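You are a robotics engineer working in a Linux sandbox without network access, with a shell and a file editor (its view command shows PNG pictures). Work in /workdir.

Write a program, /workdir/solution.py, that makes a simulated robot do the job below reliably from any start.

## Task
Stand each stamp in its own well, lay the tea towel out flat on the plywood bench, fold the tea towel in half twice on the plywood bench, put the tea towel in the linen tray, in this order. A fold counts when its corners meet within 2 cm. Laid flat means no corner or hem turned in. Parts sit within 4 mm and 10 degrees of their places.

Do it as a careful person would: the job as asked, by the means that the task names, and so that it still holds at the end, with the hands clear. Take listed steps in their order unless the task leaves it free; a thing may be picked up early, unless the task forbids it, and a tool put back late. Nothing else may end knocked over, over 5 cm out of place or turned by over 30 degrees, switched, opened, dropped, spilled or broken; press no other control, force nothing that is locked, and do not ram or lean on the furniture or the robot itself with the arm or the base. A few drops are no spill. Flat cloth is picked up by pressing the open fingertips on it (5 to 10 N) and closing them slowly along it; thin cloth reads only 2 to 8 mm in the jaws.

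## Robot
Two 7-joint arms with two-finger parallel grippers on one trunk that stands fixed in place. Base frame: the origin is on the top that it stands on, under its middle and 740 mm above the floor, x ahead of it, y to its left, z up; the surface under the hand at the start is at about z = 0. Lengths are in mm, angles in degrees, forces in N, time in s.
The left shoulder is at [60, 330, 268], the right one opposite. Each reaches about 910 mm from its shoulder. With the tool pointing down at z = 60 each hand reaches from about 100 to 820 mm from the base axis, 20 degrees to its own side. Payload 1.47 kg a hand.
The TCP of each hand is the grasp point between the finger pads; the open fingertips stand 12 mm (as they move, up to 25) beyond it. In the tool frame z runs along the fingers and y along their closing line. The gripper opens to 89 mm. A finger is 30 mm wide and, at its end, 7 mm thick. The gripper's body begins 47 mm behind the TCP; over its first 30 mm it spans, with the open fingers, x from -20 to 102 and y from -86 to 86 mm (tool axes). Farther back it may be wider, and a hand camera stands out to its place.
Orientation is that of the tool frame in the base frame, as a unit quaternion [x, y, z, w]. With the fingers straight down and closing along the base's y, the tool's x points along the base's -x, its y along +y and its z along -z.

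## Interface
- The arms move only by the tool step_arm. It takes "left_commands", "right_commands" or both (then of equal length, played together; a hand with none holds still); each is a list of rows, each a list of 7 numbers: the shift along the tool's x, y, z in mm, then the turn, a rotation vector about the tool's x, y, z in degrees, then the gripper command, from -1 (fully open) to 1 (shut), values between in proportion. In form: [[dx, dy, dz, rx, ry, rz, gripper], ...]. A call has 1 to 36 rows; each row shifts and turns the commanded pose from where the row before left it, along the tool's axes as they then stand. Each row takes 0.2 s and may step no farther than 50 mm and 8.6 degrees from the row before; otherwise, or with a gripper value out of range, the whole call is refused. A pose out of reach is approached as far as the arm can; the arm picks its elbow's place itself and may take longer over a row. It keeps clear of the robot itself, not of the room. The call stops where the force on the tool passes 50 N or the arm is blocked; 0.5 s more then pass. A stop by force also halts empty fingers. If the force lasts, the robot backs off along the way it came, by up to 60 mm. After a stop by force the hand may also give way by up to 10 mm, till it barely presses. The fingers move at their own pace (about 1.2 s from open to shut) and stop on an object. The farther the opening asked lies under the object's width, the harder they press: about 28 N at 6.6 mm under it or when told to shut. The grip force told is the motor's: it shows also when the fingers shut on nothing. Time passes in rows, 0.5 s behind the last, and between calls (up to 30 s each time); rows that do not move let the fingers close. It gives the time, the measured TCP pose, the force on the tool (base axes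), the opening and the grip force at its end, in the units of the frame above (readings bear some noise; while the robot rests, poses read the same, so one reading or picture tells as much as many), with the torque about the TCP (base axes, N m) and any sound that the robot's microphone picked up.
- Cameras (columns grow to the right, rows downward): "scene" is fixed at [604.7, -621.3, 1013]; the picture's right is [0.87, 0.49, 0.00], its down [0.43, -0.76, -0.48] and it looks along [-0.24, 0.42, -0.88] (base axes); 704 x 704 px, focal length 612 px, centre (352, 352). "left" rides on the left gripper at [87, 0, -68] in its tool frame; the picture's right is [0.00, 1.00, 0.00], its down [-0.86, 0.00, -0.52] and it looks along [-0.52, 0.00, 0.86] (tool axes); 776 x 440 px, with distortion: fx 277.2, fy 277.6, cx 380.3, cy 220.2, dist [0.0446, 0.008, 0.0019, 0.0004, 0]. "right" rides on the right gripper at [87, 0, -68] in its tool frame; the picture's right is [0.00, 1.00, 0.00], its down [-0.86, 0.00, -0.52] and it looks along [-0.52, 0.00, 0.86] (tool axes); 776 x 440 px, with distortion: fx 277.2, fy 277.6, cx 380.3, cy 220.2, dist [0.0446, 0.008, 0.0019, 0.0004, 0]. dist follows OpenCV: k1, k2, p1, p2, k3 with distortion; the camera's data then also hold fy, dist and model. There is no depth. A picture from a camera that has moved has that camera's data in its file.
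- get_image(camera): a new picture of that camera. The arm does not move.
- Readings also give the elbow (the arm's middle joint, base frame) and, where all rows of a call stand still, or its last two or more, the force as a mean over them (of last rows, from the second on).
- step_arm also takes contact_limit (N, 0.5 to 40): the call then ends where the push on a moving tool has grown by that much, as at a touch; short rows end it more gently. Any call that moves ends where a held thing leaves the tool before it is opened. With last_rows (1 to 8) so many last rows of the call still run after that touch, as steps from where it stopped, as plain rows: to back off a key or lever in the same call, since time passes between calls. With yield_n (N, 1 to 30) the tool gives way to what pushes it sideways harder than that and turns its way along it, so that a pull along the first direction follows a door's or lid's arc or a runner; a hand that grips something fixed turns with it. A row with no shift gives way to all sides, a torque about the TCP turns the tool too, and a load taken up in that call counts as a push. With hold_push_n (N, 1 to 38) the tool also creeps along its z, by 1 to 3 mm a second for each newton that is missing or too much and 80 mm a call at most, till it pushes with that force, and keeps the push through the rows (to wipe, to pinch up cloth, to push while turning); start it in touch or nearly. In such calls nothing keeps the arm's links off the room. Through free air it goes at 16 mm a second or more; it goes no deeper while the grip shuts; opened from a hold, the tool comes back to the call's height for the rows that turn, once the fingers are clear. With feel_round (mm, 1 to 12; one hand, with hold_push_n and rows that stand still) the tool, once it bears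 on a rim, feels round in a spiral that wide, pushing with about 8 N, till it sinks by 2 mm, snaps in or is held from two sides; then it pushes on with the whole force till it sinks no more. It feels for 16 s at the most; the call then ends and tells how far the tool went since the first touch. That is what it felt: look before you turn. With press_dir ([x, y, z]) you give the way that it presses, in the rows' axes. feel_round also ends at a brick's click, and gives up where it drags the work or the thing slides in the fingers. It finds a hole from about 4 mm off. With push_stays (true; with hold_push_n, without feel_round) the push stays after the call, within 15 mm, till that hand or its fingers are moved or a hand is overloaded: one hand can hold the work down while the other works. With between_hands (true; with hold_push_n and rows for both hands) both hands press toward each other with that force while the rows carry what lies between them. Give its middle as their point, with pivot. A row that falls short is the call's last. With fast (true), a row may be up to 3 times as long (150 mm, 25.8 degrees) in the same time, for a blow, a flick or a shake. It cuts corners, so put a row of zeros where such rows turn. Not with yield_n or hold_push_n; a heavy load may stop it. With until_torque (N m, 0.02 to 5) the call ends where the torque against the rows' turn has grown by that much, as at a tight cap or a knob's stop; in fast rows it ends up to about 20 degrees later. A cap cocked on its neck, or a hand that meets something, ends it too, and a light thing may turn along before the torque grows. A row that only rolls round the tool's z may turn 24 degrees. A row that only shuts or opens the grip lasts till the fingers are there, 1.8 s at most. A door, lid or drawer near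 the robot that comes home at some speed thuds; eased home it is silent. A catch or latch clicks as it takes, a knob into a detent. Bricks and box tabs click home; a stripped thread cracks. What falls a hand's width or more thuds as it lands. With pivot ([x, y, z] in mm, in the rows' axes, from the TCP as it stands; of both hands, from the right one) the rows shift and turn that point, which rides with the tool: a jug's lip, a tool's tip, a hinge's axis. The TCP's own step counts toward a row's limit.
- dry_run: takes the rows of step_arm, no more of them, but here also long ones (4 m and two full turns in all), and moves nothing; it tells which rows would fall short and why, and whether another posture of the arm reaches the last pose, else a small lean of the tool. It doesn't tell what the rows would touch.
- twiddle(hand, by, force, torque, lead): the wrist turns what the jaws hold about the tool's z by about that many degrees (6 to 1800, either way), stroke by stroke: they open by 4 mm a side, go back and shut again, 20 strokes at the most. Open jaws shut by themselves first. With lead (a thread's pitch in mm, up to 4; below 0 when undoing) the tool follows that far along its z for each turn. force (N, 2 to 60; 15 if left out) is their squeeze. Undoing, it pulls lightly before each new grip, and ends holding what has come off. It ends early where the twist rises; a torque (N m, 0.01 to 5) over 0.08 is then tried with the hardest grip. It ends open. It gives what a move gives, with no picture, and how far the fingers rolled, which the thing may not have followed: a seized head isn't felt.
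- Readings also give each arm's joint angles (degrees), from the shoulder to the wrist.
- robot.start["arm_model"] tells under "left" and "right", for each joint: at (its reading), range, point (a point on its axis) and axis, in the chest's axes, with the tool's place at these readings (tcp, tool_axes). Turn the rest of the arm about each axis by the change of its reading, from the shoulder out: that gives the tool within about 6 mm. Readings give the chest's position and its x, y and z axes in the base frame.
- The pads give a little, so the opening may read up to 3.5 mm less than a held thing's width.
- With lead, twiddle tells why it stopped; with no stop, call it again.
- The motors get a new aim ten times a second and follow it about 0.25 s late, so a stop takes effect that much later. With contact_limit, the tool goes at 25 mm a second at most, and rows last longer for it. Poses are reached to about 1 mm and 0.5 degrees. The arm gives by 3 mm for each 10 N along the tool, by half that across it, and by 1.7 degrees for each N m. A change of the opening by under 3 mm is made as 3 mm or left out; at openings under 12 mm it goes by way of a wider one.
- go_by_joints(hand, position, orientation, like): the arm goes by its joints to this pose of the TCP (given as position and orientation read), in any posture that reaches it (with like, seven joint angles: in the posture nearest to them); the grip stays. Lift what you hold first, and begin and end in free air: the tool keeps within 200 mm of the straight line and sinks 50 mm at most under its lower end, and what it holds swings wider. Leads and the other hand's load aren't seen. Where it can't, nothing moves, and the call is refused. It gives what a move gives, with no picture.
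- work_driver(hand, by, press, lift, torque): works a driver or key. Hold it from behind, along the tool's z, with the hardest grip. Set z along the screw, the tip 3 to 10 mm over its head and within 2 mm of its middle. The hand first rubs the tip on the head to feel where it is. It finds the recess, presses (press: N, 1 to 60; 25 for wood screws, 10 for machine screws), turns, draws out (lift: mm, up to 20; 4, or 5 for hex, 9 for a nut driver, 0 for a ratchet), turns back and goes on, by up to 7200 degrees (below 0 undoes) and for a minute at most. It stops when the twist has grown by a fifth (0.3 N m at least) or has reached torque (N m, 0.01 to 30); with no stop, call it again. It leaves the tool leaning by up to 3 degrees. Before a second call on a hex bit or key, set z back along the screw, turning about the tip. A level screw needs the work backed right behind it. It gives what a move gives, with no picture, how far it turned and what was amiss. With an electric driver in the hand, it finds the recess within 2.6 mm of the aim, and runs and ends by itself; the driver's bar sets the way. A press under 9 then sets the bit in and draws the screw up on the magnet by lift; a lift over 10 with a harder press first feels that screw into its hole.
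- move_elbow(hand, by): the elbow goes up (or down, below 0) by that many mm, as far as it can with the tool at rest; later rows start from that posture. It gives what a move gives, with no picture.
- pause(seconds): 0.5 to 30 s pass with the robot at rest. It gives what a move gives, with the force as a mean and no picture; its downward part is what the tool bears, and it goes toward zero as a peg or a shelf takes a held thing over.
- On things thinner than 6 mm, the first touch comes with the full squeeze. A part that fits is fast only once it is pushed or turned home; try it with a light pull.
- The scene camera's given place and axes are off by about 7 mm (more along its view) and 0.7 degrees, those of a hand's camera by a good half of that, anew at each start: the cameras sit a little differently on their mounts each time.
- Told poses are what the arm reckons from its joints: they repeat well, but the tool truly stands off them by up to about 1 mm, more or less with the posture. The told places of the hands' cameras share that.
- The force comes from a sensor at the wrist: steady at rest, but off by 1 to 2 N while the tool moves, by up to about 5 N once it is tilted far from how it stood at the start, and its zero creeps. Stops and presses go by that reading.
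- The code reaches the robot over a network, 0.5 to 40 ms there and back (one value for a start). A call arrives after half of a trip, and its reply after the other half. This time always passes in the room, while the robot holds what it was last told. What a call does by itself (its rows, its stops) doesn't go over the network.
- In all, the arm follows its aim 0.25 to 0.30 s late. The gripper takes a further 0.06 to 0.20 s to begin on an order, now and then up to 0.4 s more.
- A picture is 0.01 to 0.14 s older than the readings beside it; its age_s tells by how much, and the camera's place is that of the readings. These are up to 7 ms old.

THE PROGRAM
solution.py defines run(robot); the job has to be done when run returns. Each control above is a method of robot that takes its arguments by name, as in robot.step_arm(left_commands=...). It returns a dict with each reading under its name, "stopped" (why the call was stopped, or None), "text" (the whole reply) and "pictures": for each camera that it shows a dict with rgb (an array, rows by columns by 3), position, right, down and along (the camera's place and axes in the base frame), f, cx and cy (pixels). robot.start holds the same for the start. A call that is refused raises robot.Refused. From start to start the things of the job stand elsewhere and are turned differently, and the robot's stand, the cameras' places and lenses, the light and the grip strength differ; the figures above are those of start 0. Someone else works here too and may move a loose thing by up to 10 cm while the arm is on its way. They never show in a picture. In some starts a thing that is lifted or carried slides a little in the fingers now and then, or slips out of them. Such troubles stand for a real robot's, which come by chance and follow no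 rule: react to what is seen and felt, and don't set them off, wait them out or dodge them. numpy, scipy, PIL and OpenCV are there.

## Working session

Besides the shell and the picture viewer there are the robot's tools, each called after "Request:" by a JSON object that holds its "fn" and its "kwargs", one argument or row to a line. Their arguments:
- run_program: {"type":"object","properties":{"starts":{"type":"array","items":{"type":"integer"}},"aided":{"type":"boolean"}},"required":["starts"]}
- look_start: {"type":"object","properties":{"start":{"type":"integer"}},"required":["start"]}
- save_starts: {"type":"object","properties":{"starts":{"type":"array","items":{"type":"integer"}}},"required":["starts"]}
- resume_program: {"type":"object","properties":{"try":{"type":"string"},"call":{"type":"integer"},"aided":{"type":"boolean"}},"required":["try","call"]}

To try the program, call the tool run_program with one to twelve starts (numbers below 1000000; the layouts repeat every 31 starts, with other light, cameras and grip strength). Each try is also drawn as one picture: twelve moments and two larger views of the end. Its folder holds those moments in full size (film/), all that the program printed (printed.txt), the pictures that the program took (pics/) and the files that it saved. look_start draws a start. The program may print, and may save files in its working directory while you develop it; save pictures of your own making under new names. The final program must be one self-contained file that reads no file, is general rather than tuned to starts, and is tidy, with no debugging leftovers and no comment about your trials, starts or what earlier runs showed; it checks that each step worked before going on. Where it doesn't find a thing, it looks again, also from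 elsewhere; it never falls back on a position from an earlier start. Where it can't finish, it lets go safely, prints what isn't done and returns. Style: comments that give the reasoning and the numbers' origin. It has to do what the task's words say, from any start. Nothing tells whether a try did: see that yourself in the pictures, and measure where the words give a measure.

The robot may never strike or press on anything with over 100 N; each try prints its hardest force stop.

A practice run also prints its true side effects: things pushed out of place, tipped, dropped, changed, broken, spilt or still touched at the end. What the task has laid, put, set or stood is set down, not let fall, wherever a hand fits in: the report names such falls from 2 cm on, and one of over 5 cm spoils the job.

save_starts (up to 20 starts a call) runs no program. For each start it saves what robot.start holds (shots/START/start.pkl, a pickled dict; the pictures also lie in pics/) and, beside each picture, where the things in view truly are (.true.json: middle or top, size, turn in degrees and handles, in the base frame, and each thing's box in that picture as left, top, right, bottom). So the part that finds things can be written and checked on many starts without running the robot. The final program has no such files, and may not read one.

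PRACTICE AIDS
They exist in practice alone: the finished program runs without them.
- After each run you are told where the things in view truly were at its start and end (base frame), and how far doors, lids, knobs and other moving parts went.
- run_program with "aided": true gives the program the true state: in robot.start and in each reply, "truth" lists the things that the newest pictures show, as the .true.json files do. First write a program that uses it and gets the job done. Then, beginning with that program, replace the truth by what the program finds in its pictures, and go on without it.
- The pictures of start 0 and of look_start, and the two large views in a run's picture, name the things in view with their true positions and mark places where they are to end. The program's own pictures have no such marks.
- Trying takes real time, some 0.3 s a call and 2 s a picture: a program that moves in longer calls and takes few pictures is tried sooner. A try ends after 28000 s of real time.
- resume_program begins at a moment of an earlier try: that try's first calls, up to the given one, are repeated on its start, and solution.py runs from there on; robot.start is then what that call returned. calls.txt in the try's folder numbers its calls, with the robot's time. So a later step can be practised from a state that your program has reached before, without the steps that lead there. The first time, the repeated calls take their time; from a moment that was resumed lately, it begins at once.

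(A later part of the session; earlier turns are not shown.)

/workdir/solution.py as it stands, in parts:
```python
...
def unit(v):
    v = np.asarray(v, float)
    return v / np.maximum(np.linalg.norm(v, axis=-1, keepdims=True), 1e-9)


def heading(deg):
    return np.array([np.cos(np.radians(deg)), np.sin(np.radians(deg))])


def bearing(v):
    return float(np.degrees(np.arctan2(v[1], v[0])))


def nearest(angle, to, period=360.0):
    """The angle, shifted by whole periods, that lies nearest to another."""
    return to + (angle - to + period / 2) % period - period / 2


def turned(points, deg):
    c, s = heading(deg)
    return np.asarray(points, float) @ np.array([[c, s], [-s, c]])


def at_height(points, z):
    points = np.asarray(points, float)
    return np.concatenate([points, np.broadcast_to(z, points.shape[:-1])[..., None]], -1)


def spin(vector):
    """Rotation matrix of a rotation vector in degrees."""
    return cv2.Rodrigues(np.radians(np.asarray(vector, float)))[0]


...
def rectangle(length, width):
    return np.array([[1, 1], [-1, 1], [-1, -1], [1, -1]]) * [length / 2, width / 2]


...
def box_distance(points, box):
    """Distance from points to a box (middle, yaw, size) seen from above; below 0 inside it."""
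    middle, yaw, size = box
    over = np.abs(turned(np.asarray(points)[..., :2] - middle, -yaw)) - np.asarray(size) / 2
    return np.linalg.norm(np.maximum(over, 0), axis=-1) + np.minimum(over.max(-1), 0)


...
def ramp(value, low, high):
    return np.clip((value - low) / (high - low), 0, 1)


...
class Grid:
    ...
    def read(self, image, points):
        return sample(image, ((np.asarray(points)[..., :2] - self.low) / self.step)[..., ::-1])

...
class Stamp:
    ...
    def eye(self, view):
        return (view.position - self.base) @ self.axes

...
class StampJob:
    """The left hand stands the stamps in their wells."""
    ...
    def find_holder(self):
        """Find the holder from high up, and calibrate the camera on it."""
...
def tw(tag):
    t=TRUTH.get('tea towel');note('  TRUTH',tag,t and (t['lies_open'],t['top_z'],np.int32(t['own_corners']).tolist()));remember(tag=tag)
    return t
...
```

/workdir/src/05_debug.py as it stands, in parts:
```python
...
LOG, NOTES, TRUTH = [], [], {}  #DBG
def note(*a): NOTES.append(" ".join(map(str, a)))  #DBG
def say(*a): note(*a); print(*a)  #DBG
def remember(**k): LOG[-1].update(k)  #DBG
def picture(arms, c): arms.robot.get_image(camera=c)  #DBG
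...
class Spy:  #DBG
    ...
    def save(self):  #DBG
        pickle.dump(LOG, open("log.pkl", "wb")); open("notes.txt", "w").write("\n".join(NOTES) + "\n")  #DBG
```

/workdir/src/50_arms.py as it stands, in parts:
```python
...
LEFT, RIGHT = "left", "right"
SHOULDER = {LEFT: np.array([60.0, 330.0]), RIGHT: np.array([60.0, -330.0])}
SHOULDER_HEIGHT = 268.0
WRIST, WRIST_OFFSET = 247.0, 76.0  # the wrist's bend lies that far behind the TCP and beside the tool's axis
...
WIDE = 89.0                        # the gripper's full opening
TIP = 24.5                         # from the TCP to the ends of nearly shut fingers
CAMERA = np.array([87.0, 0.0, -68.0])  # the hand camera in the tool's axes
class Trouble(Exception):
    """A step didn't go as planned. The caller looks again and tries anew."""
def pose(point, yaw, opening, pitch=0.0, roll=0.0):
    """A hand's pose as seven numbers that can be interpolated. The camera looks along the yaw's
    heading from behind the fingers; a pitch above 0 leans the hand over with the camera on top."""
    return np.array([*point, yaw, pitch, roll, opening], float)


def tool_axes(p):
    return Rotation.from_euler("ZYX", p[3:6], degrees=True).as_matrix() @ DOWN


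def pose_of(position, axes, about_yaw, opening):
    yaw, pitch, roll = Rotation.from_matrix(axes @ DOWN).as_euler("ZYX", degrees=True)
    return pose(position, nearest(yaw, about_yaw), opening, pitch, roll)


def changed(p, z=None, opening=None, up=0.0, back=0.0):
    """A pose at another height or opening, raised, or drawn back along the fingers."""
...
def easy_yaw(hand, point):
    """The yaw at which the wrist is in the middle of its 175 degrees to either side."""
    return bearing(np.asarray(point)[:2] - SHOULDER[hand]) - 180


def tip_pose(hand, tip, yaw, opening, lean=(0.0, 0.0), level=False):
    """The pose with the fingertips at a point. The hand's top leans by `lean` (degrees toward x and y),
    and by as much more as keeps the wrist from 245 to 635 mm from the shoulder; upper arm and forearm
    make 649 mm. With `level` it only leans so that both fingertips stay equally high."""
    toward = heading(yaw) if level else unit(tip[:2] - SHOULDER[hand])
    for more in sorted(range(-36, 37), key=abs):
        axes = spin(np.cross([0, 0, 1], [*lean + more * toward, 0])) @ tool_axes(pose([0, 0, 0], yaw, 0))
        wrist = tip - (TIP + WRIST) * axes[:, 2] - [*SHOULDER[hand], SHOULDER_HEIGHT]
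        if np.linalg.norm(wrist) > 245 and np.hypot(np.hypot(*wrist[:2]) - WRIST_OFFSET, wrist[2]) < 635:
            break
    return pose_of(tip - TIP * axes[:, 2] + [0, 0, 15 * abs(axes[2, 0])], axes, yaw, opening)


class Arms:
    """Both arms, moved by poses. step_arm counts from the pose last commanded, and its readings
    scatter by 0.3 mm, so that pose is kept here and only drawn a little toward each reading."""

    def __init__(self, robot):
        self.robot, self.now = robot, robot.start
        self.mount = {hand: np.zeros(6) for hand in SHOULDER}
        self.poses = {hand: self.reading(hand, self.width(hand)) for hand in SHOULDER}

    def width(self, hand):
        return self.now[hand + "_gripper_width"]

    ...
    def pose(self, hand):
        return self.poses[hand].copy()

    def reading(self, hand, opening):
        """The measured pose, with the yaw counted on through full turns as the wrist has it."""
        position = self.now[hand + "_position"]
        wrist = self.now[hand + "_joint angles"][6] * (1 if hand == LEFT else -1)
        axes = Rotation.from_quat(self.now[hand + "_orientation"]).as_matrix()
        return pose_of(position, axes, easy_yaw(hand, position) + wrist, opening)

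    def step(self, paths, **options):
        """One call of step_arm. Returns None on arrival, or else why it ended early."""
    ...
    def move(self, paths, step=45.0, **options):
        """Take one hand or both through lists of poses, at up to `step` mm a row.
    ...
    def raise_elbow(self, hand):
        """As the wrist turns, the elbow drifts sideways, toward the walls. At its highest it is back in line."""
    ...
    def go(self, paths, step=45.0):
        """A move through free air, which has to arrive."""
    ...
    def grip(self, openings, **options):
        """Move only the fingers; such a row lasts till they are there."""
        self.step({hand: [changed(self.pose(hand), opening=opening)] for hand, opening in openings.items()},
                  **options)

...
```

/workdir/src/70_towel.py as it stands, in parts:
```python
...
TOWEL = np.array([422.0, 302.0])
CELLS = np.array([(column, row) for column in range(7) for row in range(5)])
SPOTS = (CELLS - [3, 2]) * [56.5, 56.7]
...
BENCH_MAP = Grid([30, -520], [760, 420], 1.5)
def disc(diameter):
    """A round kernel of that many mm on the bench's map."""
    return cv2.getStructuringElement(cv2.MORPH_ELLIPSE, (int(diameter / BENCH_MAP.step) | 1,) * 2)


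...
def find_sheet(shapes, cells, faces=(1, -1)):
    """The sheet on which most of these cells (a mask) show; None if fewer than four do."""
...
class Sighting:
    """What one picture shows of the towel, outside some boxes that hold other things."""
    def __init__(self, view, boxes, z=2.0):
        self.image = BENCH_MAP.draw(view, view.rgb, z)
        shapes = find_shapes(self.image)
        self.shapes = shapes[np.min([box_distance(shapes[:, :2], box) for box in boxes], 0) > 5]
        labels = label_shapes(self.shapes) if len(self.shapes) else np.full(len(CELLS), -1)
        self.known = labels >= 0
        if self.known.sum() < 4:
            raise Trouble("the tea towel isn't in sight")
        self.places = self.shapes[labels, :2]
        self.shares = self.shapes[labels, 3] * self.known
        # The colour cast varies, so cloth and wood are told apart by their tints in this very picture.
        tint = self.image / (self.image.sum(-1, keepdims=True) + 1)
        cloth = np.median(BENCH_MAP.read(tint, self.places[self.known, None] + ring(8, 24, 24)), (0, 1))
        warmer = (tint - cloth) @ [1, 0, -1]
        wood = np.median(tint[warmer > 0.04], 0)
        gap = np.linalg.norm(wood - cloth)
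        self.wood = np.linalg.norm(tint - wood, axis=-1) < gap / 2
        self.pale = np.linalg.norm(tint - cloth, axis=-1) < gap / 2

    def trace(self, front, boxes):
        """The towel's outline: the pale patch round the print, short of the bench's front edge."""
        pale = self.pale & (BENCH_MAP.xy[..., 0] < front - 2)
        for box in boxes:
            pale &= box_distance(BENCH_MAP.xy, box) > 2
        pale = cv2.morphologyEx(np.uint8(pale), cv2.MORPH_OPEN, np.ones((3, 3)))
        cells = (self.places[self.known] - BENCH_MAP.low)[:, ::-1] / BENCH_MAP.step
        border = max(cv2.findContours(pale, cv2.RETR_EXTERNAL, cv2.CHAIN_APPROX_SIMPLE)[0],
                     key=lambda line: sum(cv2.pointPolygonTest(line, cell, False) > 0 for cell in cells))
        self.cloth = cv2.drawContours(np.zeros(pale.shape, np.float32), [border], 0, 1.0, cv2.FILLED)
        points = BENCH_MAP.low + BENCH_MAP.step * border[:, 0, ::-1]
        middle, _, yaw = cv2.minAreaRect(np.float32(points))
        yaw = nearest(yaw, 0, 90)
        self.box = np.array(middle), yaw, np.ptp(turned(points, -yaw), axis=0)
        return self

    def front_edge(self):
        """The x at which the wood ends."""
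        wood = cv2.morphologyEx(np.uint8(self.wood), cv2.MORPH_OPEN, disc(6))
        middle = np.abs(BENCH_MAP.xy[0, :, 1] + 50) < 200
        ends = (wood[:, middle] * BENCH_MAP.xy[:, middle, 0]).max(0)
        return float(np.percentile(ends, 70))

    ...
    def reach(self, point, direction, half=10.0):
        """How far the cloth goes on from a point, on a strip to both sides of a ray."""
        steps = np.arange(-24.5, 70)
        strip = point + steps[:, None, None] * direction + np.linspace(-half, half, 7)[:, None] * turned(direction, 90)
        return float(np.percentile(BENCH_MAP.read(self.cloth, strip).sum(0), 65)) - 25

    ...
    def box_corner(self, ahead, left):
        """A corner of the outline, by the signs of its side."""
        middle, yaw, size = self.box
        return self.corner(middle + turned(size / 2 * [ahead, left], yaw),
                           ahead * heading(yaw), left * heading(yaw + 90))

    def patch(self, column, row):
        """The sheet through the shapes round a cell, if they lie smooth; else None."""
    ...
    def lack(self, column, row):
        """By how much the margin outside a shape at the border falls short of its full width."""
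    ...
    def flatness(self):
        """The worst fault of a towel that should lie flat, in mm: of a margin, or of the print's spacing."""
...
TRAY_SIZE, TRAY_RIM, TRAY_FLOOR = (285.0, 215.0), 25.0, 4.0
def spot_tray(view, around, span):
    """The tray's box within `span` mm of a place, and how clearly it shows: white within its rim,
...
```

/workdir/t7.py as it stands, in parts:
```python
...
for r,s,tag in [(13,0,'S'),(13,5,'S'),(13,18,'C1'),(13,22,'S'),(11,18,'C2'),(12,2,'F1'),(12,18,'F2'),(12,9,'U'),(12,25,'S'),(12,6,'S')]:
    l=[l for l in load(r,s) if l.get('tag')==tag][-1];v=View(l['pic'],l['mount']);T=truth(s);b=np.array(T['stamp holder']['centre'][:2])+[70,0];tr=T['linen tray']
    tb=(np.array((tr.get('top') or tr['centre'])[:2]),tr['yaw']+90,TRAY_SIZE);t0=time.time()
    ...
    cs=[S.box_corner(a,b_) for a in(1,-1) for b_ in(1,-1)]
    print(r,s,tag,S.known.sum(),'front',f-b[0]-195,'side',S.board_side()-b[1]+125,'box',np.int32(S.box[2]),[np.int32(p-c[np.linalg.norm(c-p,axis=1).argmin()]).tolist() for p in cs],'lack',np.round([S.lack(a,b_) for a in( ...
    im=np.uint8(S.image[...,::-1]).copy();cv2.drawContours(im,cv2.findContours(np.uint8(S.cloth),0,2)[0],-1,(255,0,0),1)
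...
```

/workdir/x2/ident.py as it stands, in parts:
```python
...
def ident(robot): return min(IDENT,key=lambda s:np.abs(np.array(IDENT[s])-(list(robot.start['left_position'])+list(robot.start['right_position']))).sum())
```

View /workdir/v/a.jpg

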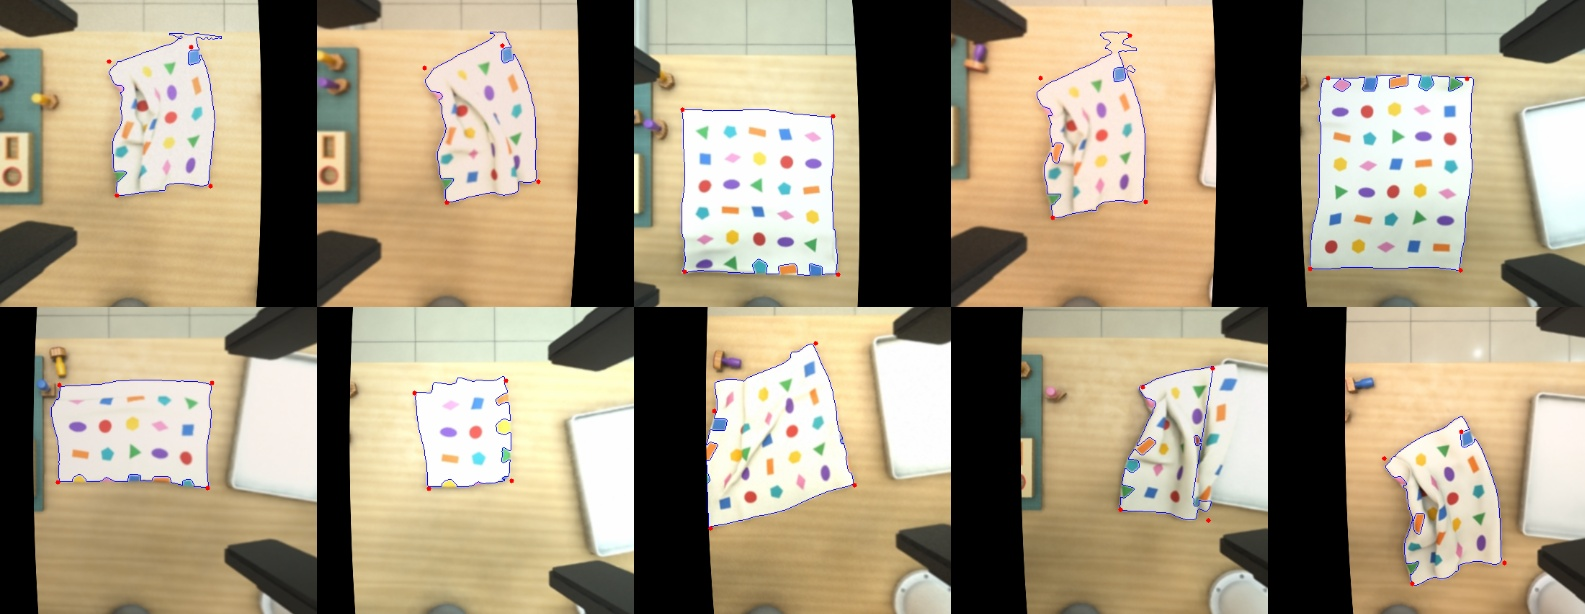

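```bash
cd /workdir && python3 - <<'E'
import re
p='src/70_towel.py';s=open(p).read()
s=s.replace('''        self.pale = np.linalg.norm(tint - cloth, axis=-1) < gap / 2
''','''        self.tinge = np.linalg.norm(tint - cloth, axis=-1) / gap  # 0 on cloth, 1 on wood
''')
s=s.replace('''        pale = self.pale & (BENCH_MAP.xy[..., 0] < front - 2)
        for box in boxes:
            pale &= box_distance(BENCH_MAP.xy, box) > 2
        pale = cv2.morphologyEx(np.uint8(pale), cv2.MORPH_OPEN, np.ones((3, 3)))
''','''        other = (self.tinge > 0.65) | (BENCH_MAP.xy[..., 0] > front - 4)
        for box in boxes:
            other |= box_distance(BENCH_MAP.xy, box) < 2
        sure = cv2.morphologyEx(np.uint8((self.tinge < 0.25) & ~other), cv2.MORPH_OPEN, disc(7))
        # Sheen makes wood pale too, so between the sure parts the sharpest edge decides.
        pale = np.uint8(cv2.watershed(np.uint8(self.image), np.int32(sure + 2 * other)) == 1)
''')
s=s.replace('''        self.cloth = cv2.drawContours(np.zeros(pale.shape, np.float32), [border], 0, 1.0, cv2.FILLED)
''','''        cloth = cv2.drawContours(np.zeros(pale.shape, np.float32), [border], 0, 1.0, cv2.FILLED)
        self.cloth = (cloth + cv2.dilate(cloth, np.ones((3, 3)))) / 2  # the watershed's line is half cloth
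''')
s=re.sub(r'    def board_side\(self\):.*?\n\n','',s,flags=re.S)
open(p,'w').write(s)
p='src/50_arms.py';s=open(p).read()
old=s[s.index('def tip_pose'):s.index('class Arms')]
new='''def tip_pose(hand, tip, yaw, opening, lean=(0.0, 0.0), level=False):
    """The pose with the fingertips at a point. The hand's top leans by `lean` (degrees toward x and y), and
    by as much more as the arm needs: upper arm and forearm make 649 mm, the elbow folds no tighter than
    to 245 mm, and with a high wrist nearer than 300 mm it would stick out behind, at the wall.
    With `level` the hand only leans so that both fingertips stay equally high."""
    away = tip[:2] - SHOULDER[hand]
    toward = heading(yaw) if level else unit(away) if np.linalg.norm(away) > 450 else heading(0)
    for more in sorted(range(-40, 41), key=abs):
        axes = spin(np.cross([0, 0, 1], [*lean + more * toward, 0])) @ tool_axes(pose([0, 0, 0], yaw, 0))
        wrist = tip - (TIP + WRIST) * axes[:, 2] - [*SHOULDER[hand], SHOULDER_HEIGHT]
        out, up = np.hypot(*wrist[:2]), wrist[2]
        if out > 245 + 55 * ramp(up, 0, 180) and np.hypot(out - WRIST_OFFSET, up) < 635:
            break
    return pose_of(tip - TIP * axes[:, 2] + [0, 0, 15 * abs(axes[2, 0])], axes, yaw, opening)


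'''
s=s.replace(old,new)
s=s.replace('''    def reading(self, hand''','''    def tip(self, hand):
        return changed(self.pose(hand), back=-TIP)[:3]

    def reading(self, hand''')
open(p,'w').write(s)
p='src/05_debug.py';s=open(p).read()
s+='''X = dict(bite=[0, 17, 20, 0, 28], scoop=[0, 4.5, 7, 0, 12], sweep=18, carry="spine", flips=0)  #DBG
def tw(tag, **k):  #DBG
    t = TRUTH.get("tea towel"); remember(tag=tag, **k); note("  TRUTH", tag, t and (t["lies_open"], t["top_z"], np.int32(t["own_corners"]).tolist()))  #DBG
def snap(arms, tag, cam): picture(arms, cam); tw(tag)  #DBG
def gaps():  #DBG
    t = TRUTH.get("tea towel")  #DBG
    if t: c = np.array(t["own_corners"]); return [int(np.linalg.norm(c[i] - c[j])) for i, j in ((0, 1), (2, 3), (0, 3), (1, 2), (0, 2), (1, 3))]  #DBG
'''
open(p,'w').write(s)
E
cat > src/80_fold.py <<'E'


# ---------------------------------------------------------------- handling the towel

SIDE = {LEFT: 1, RIGHT: -1}
PARKED = {LEFT: pose([380, 280, 300], -180, WIDE), RIGHT: pose([340, -430, 400], -180, WIDE)}
LAYER = 1.8          # thickness of the cloth
HEM_GAP = 7.0        # air between the outer finger and a hem, for errors of measuring
CORNER_INSET = 17.0  # half a finger's width, and a little more


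class Cloth:
    """The hands on cloth: taking it up, leading it and letting it go."""

    def __init__(self, arms):
        self.arms, self.yaws, self.bar = arms, {}, 0.0

    def park(self, hands):
        """Up and away from the robot, where the elbows have room, then to the side."""
        above = {}
        for hand in hands:
            here, tip = self.arms.pose(hand), self.arms.tip(hand)
            above[hand] = tip_pose(hand, np.array([max(tip[0], 360), tip[1], max(tip[2], 210)]), here[3], here[6])
        self.arms.go({hand: [above[hand], PARKED[hand]] for hand in hands})

    def press(self, grips):
        """Set the open fingertips on the cloth, and press with 7 N."""
        self.park([hand for hand in SHOULDER if hand not in grips or len(grips) > 1])
        for hand in sorted(grips, key=lambda one: grips[one][0]):
            self.arms.go({hand: [changed(grips[hand], up=110), changed(grips[hand], up=30)]})
        self.arms.move({hand: [changed(grip, up=2)] for hand, grip in grips.items()}, 6.0, contact_limit=5)
        self.arms.step({hand: [self.arms.pose(hand)] * 3 for hand in grips}, hold_push_n=7)
        self.yaws = {hand: grip[3] for hand, grip in grips.items()}
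        self.bar = bearing(grips[LEFT] - grips[RIGHT]) if len(grips) > 1 else 0.0

    def check_hold(self, least):
        snap(self.arms, "pinched", list(self.yaws)[0])  #DBG
        say("w", *[self.arms.width(hand) for hand in self.yaws])  #DBG
        if min(self.arms.width(hand) for hand in self.yaws) < least:
            raise Trouble("the fingers didn't get hold of the tea towel")

    def take_ridges(self, points, yaws):
        """Gather 45 mm of cloth into a ridge; that works anywhere on the towel."""
        self.press({hand: tip_pose(hand, at_height(points[hand], 0.0), yaws[hand], 45, level=True) for hand in points})
        self.arms.grip({hand: 0.0 for hand in points}, hold_push_n=7)
        self.check_hold(1.0)

    def take_edges(self, points, outward, yaws, layers):
        """Take the cloth by its very edge at these points, so that no flap is left to turn in. The inner
        finger stays where it pins the cloth, and the outer one, leaning down to the bench, sweeps the
        edge up against it."""
        bite, scoop = X["bite"][layers], X["scoop"][layers]
        opening = bite + HEM_GAP
        self.press({hand: tip_pose(hand, at_height(points[hand] + outward * (HEM_GAP - opening / 2), 0.0),
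                                   yaws[hand], opening, scoop * outward, level=True) for hand in points})
        openings = [*np.linspace(opening, 0, int(opening / 4) + 1)[1:], 0, 0]
        self.arms.step({hand: [changed(self.arms.pose(hand), opening=left) - [*outward * (opening - left) / 2, 0, 0, 0, 0, 0]
                               for left in openings] for hand in points}, hold_push_n=7)
        self.check_hold(1.0)
        return bite

    def tips(self):
        return np.array([self.arms.tip(hand)[:2] for hand in (LEFT, RIGHT)])

    def lead(self, stations, step=20.0, **options):
        """Lead two held points through stations: both places, their height and, if wanted, the hands' leans.
        The hands turn with the line between them. If one loses its hold, the other still lays its part down."""
        paths = {LEFT: [], RIGHT: []}
        for places, z, *leans in stations:
            turn = nearest(bearing(places[0] - places[1]) - self.bar, 0)
            self.bar += turn
            for i, hand in enumerate(paths):
                self.yaws[hand] += turn
                paths[hand].append(tip_pose(hand, at_height(places[i], z), self.yaws[hand], 0.0,
                                            leans[0][i] if leans else np.zeros(2)))
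        if not options:
            for hand in paths:
                self.arms.raise_elbow(hand)
        ended = self.arms.move(paths, step, **options)
        if ended and not options:
            raise Trouble(ended)

    def let_go(self, outward):
        """Open a little, brush the edge that was held outward, and draw the fingers off."""
        hands = list(self.yaws)
        snap(self.arms, "laid", hands[0])  #DBG
        self.arms.grip({hand: 26.0 for hand in hands})
        paths = {}
        for hand in hands:
            aside = self.arms.pose(hand) + [*X["sweep"] * outward, 0, 0, 0, 0, 0]
            paths[hand] = [aside, changed(aside, back=40)]
        self.arms.move(paths, 10.0)
        snap(self.arms, "open", hands[0])  #DBG
        self.yaws = {}

    def give_up_hold(self):
        """After a mishap: bring what is still held down to the bench, open, and rise."""
        hands = list(self.yaws)
        if any(self.arms.width(hand) > 1 for hand in hands):
            self.arms.move({hand: [tip_pose(hand, at_height(self.arms.tip(hand)[:2], 0.0) + [0, 0, min(self.arms.tip(hand)[2], 30)],
                                            self.arms.pose(hand)[3], 0.0)] for hand in hands}, 20.0, contact_limit=8)
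        if hands:
            self.arms.grip({hand: 40.0 for hand in hands})
            self.arms.move({hand: [changed(self.arms.pose(hand), back=40)] for hand in hands}, 15.0)
        self.yaws = {}


def share_out(pair, end):
    """Which hand takes which of two points, with which yaw, so that they can go on to lie side by side
    round `end`. The cameras face away from each other, unless there is room for one between the hands."""
    span, options = np.linalg.norm(pair[0] - pair[1]), []
    for left, right in (pair, pair[::-1]):
        points, bar = {LEFT: left, RIGHT: right}, bearing(left - right)
        turn = nearest(90 - bar, 0)
        for inward in (None, LEFT, RIGHT) if span > 215 else (None,):
            cost, yaws = abs(turn) / 60 + max(abs(turn) - 125, 0) + 0.2 * bool(inward), {}
            for hand, point in points.items():
                first, last = easy_yaw(hand, point), easy_yaw(hand, end + [0, SIDE[hand] * span / 2])
                yaws[hand] = nearest(bar + 180 * ((hand == LEFT) != (hand == inward)), (first + last - turn) / 2)
                wrist = max(abs(yaws[hand] - first), abs(yaws[hand] + turn - last))
                lean = tip_pose(hand, at_height(point, 0.0), yaws[hand], 0, level=True)[4]
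                cost += max(wrist - 155, 0) + wrist / 200 + abs(lean) / 8
            options.append((cost, points, yaws))
    return min(options, key=lambda option: option[0])[1:]


def pair_at(middle, deg, span):
    return middle + np.outer([0.5, -0.5], span * heading(deg))


class TowelJob:
    """Both hands spread the towel and fold it twice, and the right one puts it in the tray."""

    def __init__(self, arms, boxes):
        self.arms, self.cloth, self.boxes = arms, Cloth(arms), boxes
        self.tray, self.front, self.tugs = None, None, 0
        self.board_side = min((middle + turned(rectangle(*size), yaw))[:, 1].min() for middle, yaw, size in boxes)

    # ---- looking

    def look_down(self, hand, point, yaw):
        """A picture from 440 mm above a point, which takes in the whole towel."""
        aim = pose([0, 0, 350], yaw, WIDE, 16)
        aim[:2] = point - 20 * heading(yaw) - (tool_axes(aim) @ CAMERA)[:2]
        self.arms.go({hand: [aim]})
        return self.arms.look(hand)

    def look(self, point, tag):
        """The towel, sought round a point and then to either side of it."""
        self.cloth.park([LEFT, RIGHT])
        for side in (0, -110, 110):
            view = self.look_down(LEFT, np.array([390, point[1] + side]), -270)
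            tw(tag, mount=self.arms.mount[LEFT], top=point)  #DBG
            try:
                seen = Sighting(view, self.boxes)
            except Trouble:
                continue
            self.front = self.front or seen.front_edge()
            seen.trace(self.front, self.boxes + [self.tray])
            if abs(seen.box[0][1] - point[1] - side) + seen.box[2][1] / 2 < 215:
                return seen
            point = np.array([0, seen.box[0][1] - side])
        raise Trouble("the tea towel wasn't found")

    def find_tray(self):
        self.cloth.park([LEFT, RIGHT])
        place = np.array([400.0, -400.0]) if self.tray is None else self.tray[0]
        for shift in ([0, 0], [0, -120], [60, 100]):
            box, score = spot_tray(self.look_down(RIGHT, place + shift, -90), place + shift, 160)
            t = TRUTH.get("linen tray"); note("tray", box, score, t and box[0] - (t.get("top") or t["centre"])[:2]); remember(tag="tray")  #DBG
            if score > 0.6:
                self.tray = box
                return
        raise Trouble("the linen tray wasn't found")

    def lane(self):
        """The middle of the place for the flat towel: between board and tray, and as far ahead as the
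        bench and the arms allow. The hands need room at its right hem."""
        tray_side = (self.tray[0] + turned(rectangle(*TRAY_SIZE), self.tray[1]))[:, 1].max()
        y = min(max(-40, tray_side + TOWEL[1] / 2 + 40), self.board_side - TOWEL[1] / 2 - 10)
        return np.array([min(self.front - 16, 600) - TOWEL[0] / 2, y])

    # ---- spreading

    def turn_over(self, length, span=None):
        """Lift the held end till the towel hangs free, then lay it down toward the robot. Its lower
        end is dragged 45 mm on the way, which draws that hem out flat."""
        lane, tips = self.lane(), self.cloth.tips()
        start, bar, held = tips.mean(0), self.cloth.bar, np.linalg.norm(tips[0] - tips[1])
        hang, turn, top = lane + [TOWEL[0] / 2 + 45, 0], nearest(90 - bar, 0), length + 10
        if span:
            hang[0] -= 60
        self.cloth.lead([(pair_at(start + (hang - start) * way, bar + turn * turning, held), z) for way, turning, z in
                         ((0, 0, 40), (0.1, 0.3, top * 0.35), (0.3, 0.65, top * 0.7), (0.6, 0.9, top * 0.92), (1, 1, top))], 30.0)
        if span:  # pleats between the hands are drawn out till the hem is taut
            self.cloth.lead([(pair_at(hang, 90, span), top)], 5.0, contact_limit=3)
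            held = np.linalg.norm(np.subtract(*self.cloth.tips())) - 6
        way = length + 45
        self.cloth.lead([(pair_at(hang - [back, 0], 90, held), z) for back, z in
                         [(0, top)] * 3 + [(20, top - 5), (70, top - 40), (way - 200, 185), (way - 100, 95), (way - 12, 20), (way, 6)]])
        self.cloth.let_go(heading(180))

    def clean_end(self, seen):
        """The two corners of the far end, and the way outward, if both lie flat; else None."""
        column = max((0, 6), key=lambda c: np.mean([*seen.places[seen.known & (abs(CELLS[:, 0] - c) < 2), 0], 0]))
        if max(seen.lack(column, row) for row in (0, 4)) > 12:
            return None
        points, ways = [], []
        for row in (0, 4):
            sheet, signs = seen.patch(column, row), np.sign(SPOTS[5 * column + row])
            u, v = (sheet.point(signs * axis) - sheet.middle for axis in np.eye(2))
            points.append(seen.corner(sheet.point(signs * TOWEL / 2), u, v) - CORNER_INSET * v)
            ways.append(u)
        outward = turned(unit(points[0] - points[1]), 90)
        outward *= np.sign(outward @ ways[0])
        on_bench = max(point[0] for point in points) < self.front - 8
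        taut = np.linalg.norm(points[0] - points[1]) > TOWEL[1] - 2 * CORNER_INSET - 25
        return (points, outward) if on_bench and taut and outward[0] > 0.5 else None

    def open_column(self, seen):
        """The two ends of a column near a short hem that lies open to view; or None."""
        shown, options = seen.shares.reshape(7, 5) > 0.5, []
        for column, inner in ((0, 1), (6, 5), (1, 2), (5, 4)):
            ends = seen.places[[5 * column, 5 * column + 4]]
            if (shown[[column, inner]][:, [0, 4]].all() and np.linalg.norm(ends[0] - ends[1]) > 175
                    and ends[:, 1].max() < self.board_side - 45):
                outward = unit(ends[0] - ends[1])
                options.append((shown[[column, inner]].sum() + 2 * (column in (0, 6)) + ends[:, 0].mean() / 100,
                                [ends[0] + 15 * outward, ends[1] - 15 * outward], 5 * column))
        return max(options, key=lambda option: option[0], default=[None] * 3)[1:]

    def tug(self, seen):
        """Draw a corner toward where it belongs, seen from the smoothest part; that opens the pleats."""
        sheet = find_sheet(seen.shapes, np.ones(len(CELLS), bool))
        middle, options = seen.places[seen.known].mean(0), []
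        for corner in rectangle(*TOWEL):
            cell = np.where(seen.shares > 0.4, np.linalg.norm(SPOTS - corner, axis=1), np.inf).argmin()
            place = seen.places[cell]
            pull = sheet.point(SPOTS[cell]) - place if sheet else 120 * unit(place - middle)
            hidden = (seen.shares[CELLS[:, 1] == CELLS[cell, 1]] < 0.5).sum()
            options.append((min(np.linalg.norm(pull), 140) + 20 * hidden - np.linalg.norm(SPOTS[cell] - corner), place, pull))
        _, place, pull = sorted(options, key=lambda option: -option[0])[self.tugs // 2 % 4]
        self.tugs += 1
        way = unit(pull)
        end = np.clip(place + way * np.clip(np.linalg.norm(pull), 70, 140), [150, -300], [self.front - 40, self.board_side - 25])
        hand = LEFT if place[1] > -200 else RIGHT
        yaw = nearest(bearing(way) + 90, easy_yaw(hand, place), 180)
        self.cloth.take_ridges({hand: place}, {hand: yaw})
        self.arms.go({hand: [tip_pose(hand, at_height(place + (end - place) * share, z), yaw, 0)
                             for share, z in ((0, 30), (0.3, 80), (0.8, 70), (1, 14))]}, 20.0)
        self.cloth.let_go(np.zeros(2))

    def spread(self):
        """Work on the towel till it lies flat. Returns the sighting that shows it so."""
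        point = np.array([400.0, -80.0])
        for _ in range(9):
            seen = self.look(point, "S")
            lane, t = self.lane(), TRUTH.get("tea towel")
            say("flat?", round(seen.flatness(), 1), t and t["lies_open"])  #DBG
            if seen.flatness() < 12 and np.linalg.norm(seen.box[0] - lane) < 40:
                X["flips"] -= 1  #DBG
                if X["flips"] < 0:  #DBG
                    return seen
            end, (pair, cell) = self.clean_end(seen), self.open_column(seen)
            if end:
                points, yaws = share_out(end[0], lane - [TOWEL[0] / 2, 0])
                self.turn_over(TOWEL[0] - self.cloth.take_edges(points, end[1], yaws, 1))
            elif pair:
                self.cloth.take_ridges(*share_out(pair, lane - [150, 0]))
                self.turn_over(TOWEL[0] / 2 + abs(SPOTS[cell, 0]) - 15, 280)
            else:
                self.tug(seen)
                point = seen.box[0]
                continue
            point = lane
        raise Trouble("the tea towel couldn't be laid flat")

    # ---- folding

    def fold_over(self, targets, layers, leans=np.zeros((2, 2)), aim_anew=None):
        """Carry the held edge over to two places. On a path like a roof, the part in the air hangs
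        straight down, and so nothing pulls at the part that lies."""
        starts = self.cloth.tips()
        top = np.linalg.norm(targets - starts, axis=1).mean() / 2
        self.cloth.lead([(starts + (targets - starts) * share, 6 + top * z, leans * share)
                         for share, z in ((0.02, 0.1), (0.2, 0.45), (0.4, 0.85), (0.5, 0.92))], 15.0)
        targets = aim_anew(targets) if aim_anew else targets
        low = 2 * layers * LAYER + 3
        self.cloth.lead([(starts + (targets - starts) * share, low + top * z, leans * min(1, share + 0.2))
                         for share, z in ((0.6, 0.85), (0.8, 0.45), (0.96, 0.1), (1, 0))], 15.0)
        self.cloth.let_go(unit((targets - starts).mean(0)))

    def fold_once(self, seen):
        """The far hem goes onto the near one. Before that it is drawn ahead till the near hem is 265 mm
        from the robot, which gives the hands room for the second fold."""
        far, near = (np.array([seen.box_corner(ahead, left) for left in (1, -1)]) for ahead in (1, -1))
        inward = np.outer([-1, 1], unit(far[0] - far[1])) * CORNER_INSET
        outward = turned(unit(far[0] - far[1]), -90)
        bar = bearing(far[0] - far[1])
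        bite = self.cloth.take_edges(dict(zip(SIDE, far + inward)), outward,
                                     {LEFT: nearest(bar + 180, -90), RIGHT: nearest(bar, -270)}, 1)
        along = unit((far - near).mean(0))
        drag = along * max(265 - near[:, 0].mean(), 0)
        self.cloth.lead([(self.cloth.tips() + drag * share, 8) for share in (0, 1)], 12.0)

        def held_places(corners):
            return pair_at(corners.mean(0) + along * bite, bearing(corners[0] - corners[1]),
                           np.linalg.norm(np.subtract(*self.cloth.tips())))

        def aim_anew(targets):
            view = self.arms.look(LEFT)
            tw("apex", mount=self.arms.mount[LEFT], top=near.mean(0) + drag)  #DBG
            half = Sighting(view, self.boxes).trace(targets[:, 0].mean() + 130, self.boxes + [self.tray])
            corners = np.array([half.corner(corner, -along, side * turned(along, 90))
                                for corner, side in zip(near + drag, (1, -1))])
            note("apex", corners, corners - near - drag)  #DBG
            return held_places(corners) if np.abs(corners - near - drag).max() < 25 else targets

        self.fold_over(held_places(near + drag), 1, aim_anew=aim_anew)

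    def fold_again(self, seen):
        """The right side goes onto the left one. The right hand is the nearer; as it comes under the
        left forearm, it leans out of its way."""
        right, left = (np.array([seen.box_corner(ahead, side) for ahead in (1, -1)]) for side in (-1, 1))
        bar = bearing(right[0] - right[1])
        inward = np.outer([-1, 1], heading(bar)) * CORNER_INSET
        bite = self.cloth.take_edges(dict(zip(SIDE, right + inward)), heading(bar - 90),
                                     {LEFT: nearest(bar + 180, -180), RIGHT: nearest(bar, 0)}, 2)
        across = unit((left - right).mean(0))
        targets = pair_at(left.mean(0) - across * bite, bearing(left[0] - left[1]),
                          np.linalg.norm(np.subtract(*self.cloth.tips())))
        self.fold_over(targets, 2, np.array([[8.0, 0.0], [-6.0, -18.0]]))

    def put_in_tray(self, seen):
        """Take the packet by the middle of a folded edge, and lay it into the tray."""
        middle, yaw, size = seen.box
        way = -90 if X["carry"] == "spine" else 0
        outward, depth = heading(yaw + way), size[1 if way else 0]
        edge = middle + outward * (seen.reach(middle + outward * (depth / 2 - 20), outward, 20) + depth / 2 - 20)
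        hold = nearest(yaw + way - 90, -150)
        bite = self.cloth.take_edges({RIGHT: edge}, outward, {RIGHT: hold}, 4)
        start, ahead, top = self.arms.tip(RIGHT)[:2], heading(self.tray[1] + way), depth - bite + TRAY_RIM + 20
        end, turn = self.tray[0] + ahead * (depth / 2 - bite), self.tray[1] - yaw
        hang = end - ahead * (depth - bite + 35)

        def lead(stations):
            self.arms.go({RIGHT: [tip_pose(RIGHT, at_height(place, z), hold + turn * share, 0) for place, z, share in stations]}, 15.0)

        lead([(start, 30, 0), (start - outward * depth * 0.3, top * 0.6, 0), (start - outward * depth * 0.5, top, 0), (hang, top, 1)])
        snap(self.arms, "hang", "scene")  #DBG
        lead([(hang, top - 25, 1), (hang + ahead * 30, top - 45, 1), (end - ahead * 12, 30, 1), (end, TRAY_FLOOR + 4 * LAYER + 4, 1)])
        self.cloth.let_go(np.zeros(2))

    def run(self):
        self.find_tray()
        stage = 0
        for _ in range(6):
            try:
                if stage == 0:
                    seen = self.spread()
                    self.fold_once(seen)
                    stage = 1
                if stage == 1:
                    seen = self.look(self.lane(), "F1")
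                    say("F1", np.int32(seen.box[2]), gaps())  #DBG
                    self.fold_again(seen)
                    stage = 2
                seen = self.look(self.lane(), "F2")
                say("F2", np.int32(seen.box[2]), gaps())  #DBG
                self.put_in_tray(seen)
                self.cloth.park([LEFT, RIGHT])  #DBG
                self.look_down(RIGHT, self.tray[0], -90); tw("T", top=self.tray[0]); say("T", gaps())  #DBG
                return
            except Trouble as trouble:
                say("TROUBLE", str(trouble)[:90]); snap(self.arms, "trouble", "scene")  #DBG
                self.cloth.give_up_hold()
E
cat > src/90_main.py <<'E'


def job(robot):
    arms = Arms(robot)
    arms.go({hand: [PARKED[hand]] for hand in PARKED})
    stamps = StampJob(arms)
    X.update(VAR.get(ident(robot), {}))
    if X.get("stamps"):
        stamps.run()
    else:
        stamps.find_holder()
    towel = TowelJob(arms, [stamps.board, stamps.holder.box])
    if not X.get("stamps"): towel.board_side = min(towel.board_side, min((t.get('centre') or t['top'])[1] for n, t in TRUTH.items() if n.endswith(' stamp')) - 45)
    towel.run()


def run(robot):
    robot = Spy(robot)  #DBG
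    try: return job(robot)  #DBG
    finally: robot.save()  #DBG
    job(robot)
E
cat > bx.sh <<'E'
#!/bin/sh
# bx.sh 'VAR dict'
cd /workdir; (cat src/*.py x2/ident.py; echo "VAR=$1") > solution.py; python3 -m py_compile solution.py
E
sed -i "s/'side',S.board_side()-b\[1\]+125,//; /^for s in range(0,40,2)/,\$d" t7.py; python3 t7.py | cut -c1-150
./bx.sh "{18:dict(flips=1),22:dict(carry='short'),0:dict(sweep=0),5:dict(bite=[0,13,16,0,22],carry='short')}"
```

```text
13 0 S 21 front 2.0 box [312 219] [[2, 27], [18, -65], [-9, 41], [-13, -46]] lack [inf inf inf inf] inf 0.7
13 5 S 19 front 5.0 box [332 213] [[8, 31], [8, -57], [-10, 38], [-7, -47]] lack [inf inf inf inf] inf 0.4
13 18 C1 30 front 4.0 box [341 324] [[2, -1], [2, -1], [-29, 31], [-92, -3]] lack [inf inf  0. -5.] inf 0.4
13 22 S 18 front 6.0 box [313 221] [[2, 34], [26, -62], [-9, 37], [-9, -46]] lack [inf inf inf inf] inf 0.3
11 18 C2 35 front 4.0 box [409 327] [[32, 14], [13, -18], [1, -1], [3, -3]] lack [-5. -2. 34. 62.] 62.4 0.4
12 2 F1 18 front 3.5 box [216 331] [[4, 2], [7, -2], [-138, -8], [-204, -35]] lack [inf inf inf  0.] inf 0.3
12 18 F2 10 front 4.0 box [224 191] [[13, 3], [-2, -98], [-182, -26], [-209, -109]] lack [inf inf inf inf] inf 0.3
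12 9 U 25 front 1.5 box [324 314] [[-61, -4], [16, -47], [-13, 8], [-1, -45]] lack [inf inf inf inf] inf 0.3
12 25 S 20 front 5.0 box [318 187] [[-7, 32], [11, -28], [8, 26], [-39, -22]] lack [inf inf inf 65.] inf 0.3
12 6 S 22 front 2.5 box [317 215] [[-8, 22], [-3, -56], [-17, 30], [-14, -51]] lack [inf inf inf inf] inf 0.3
```

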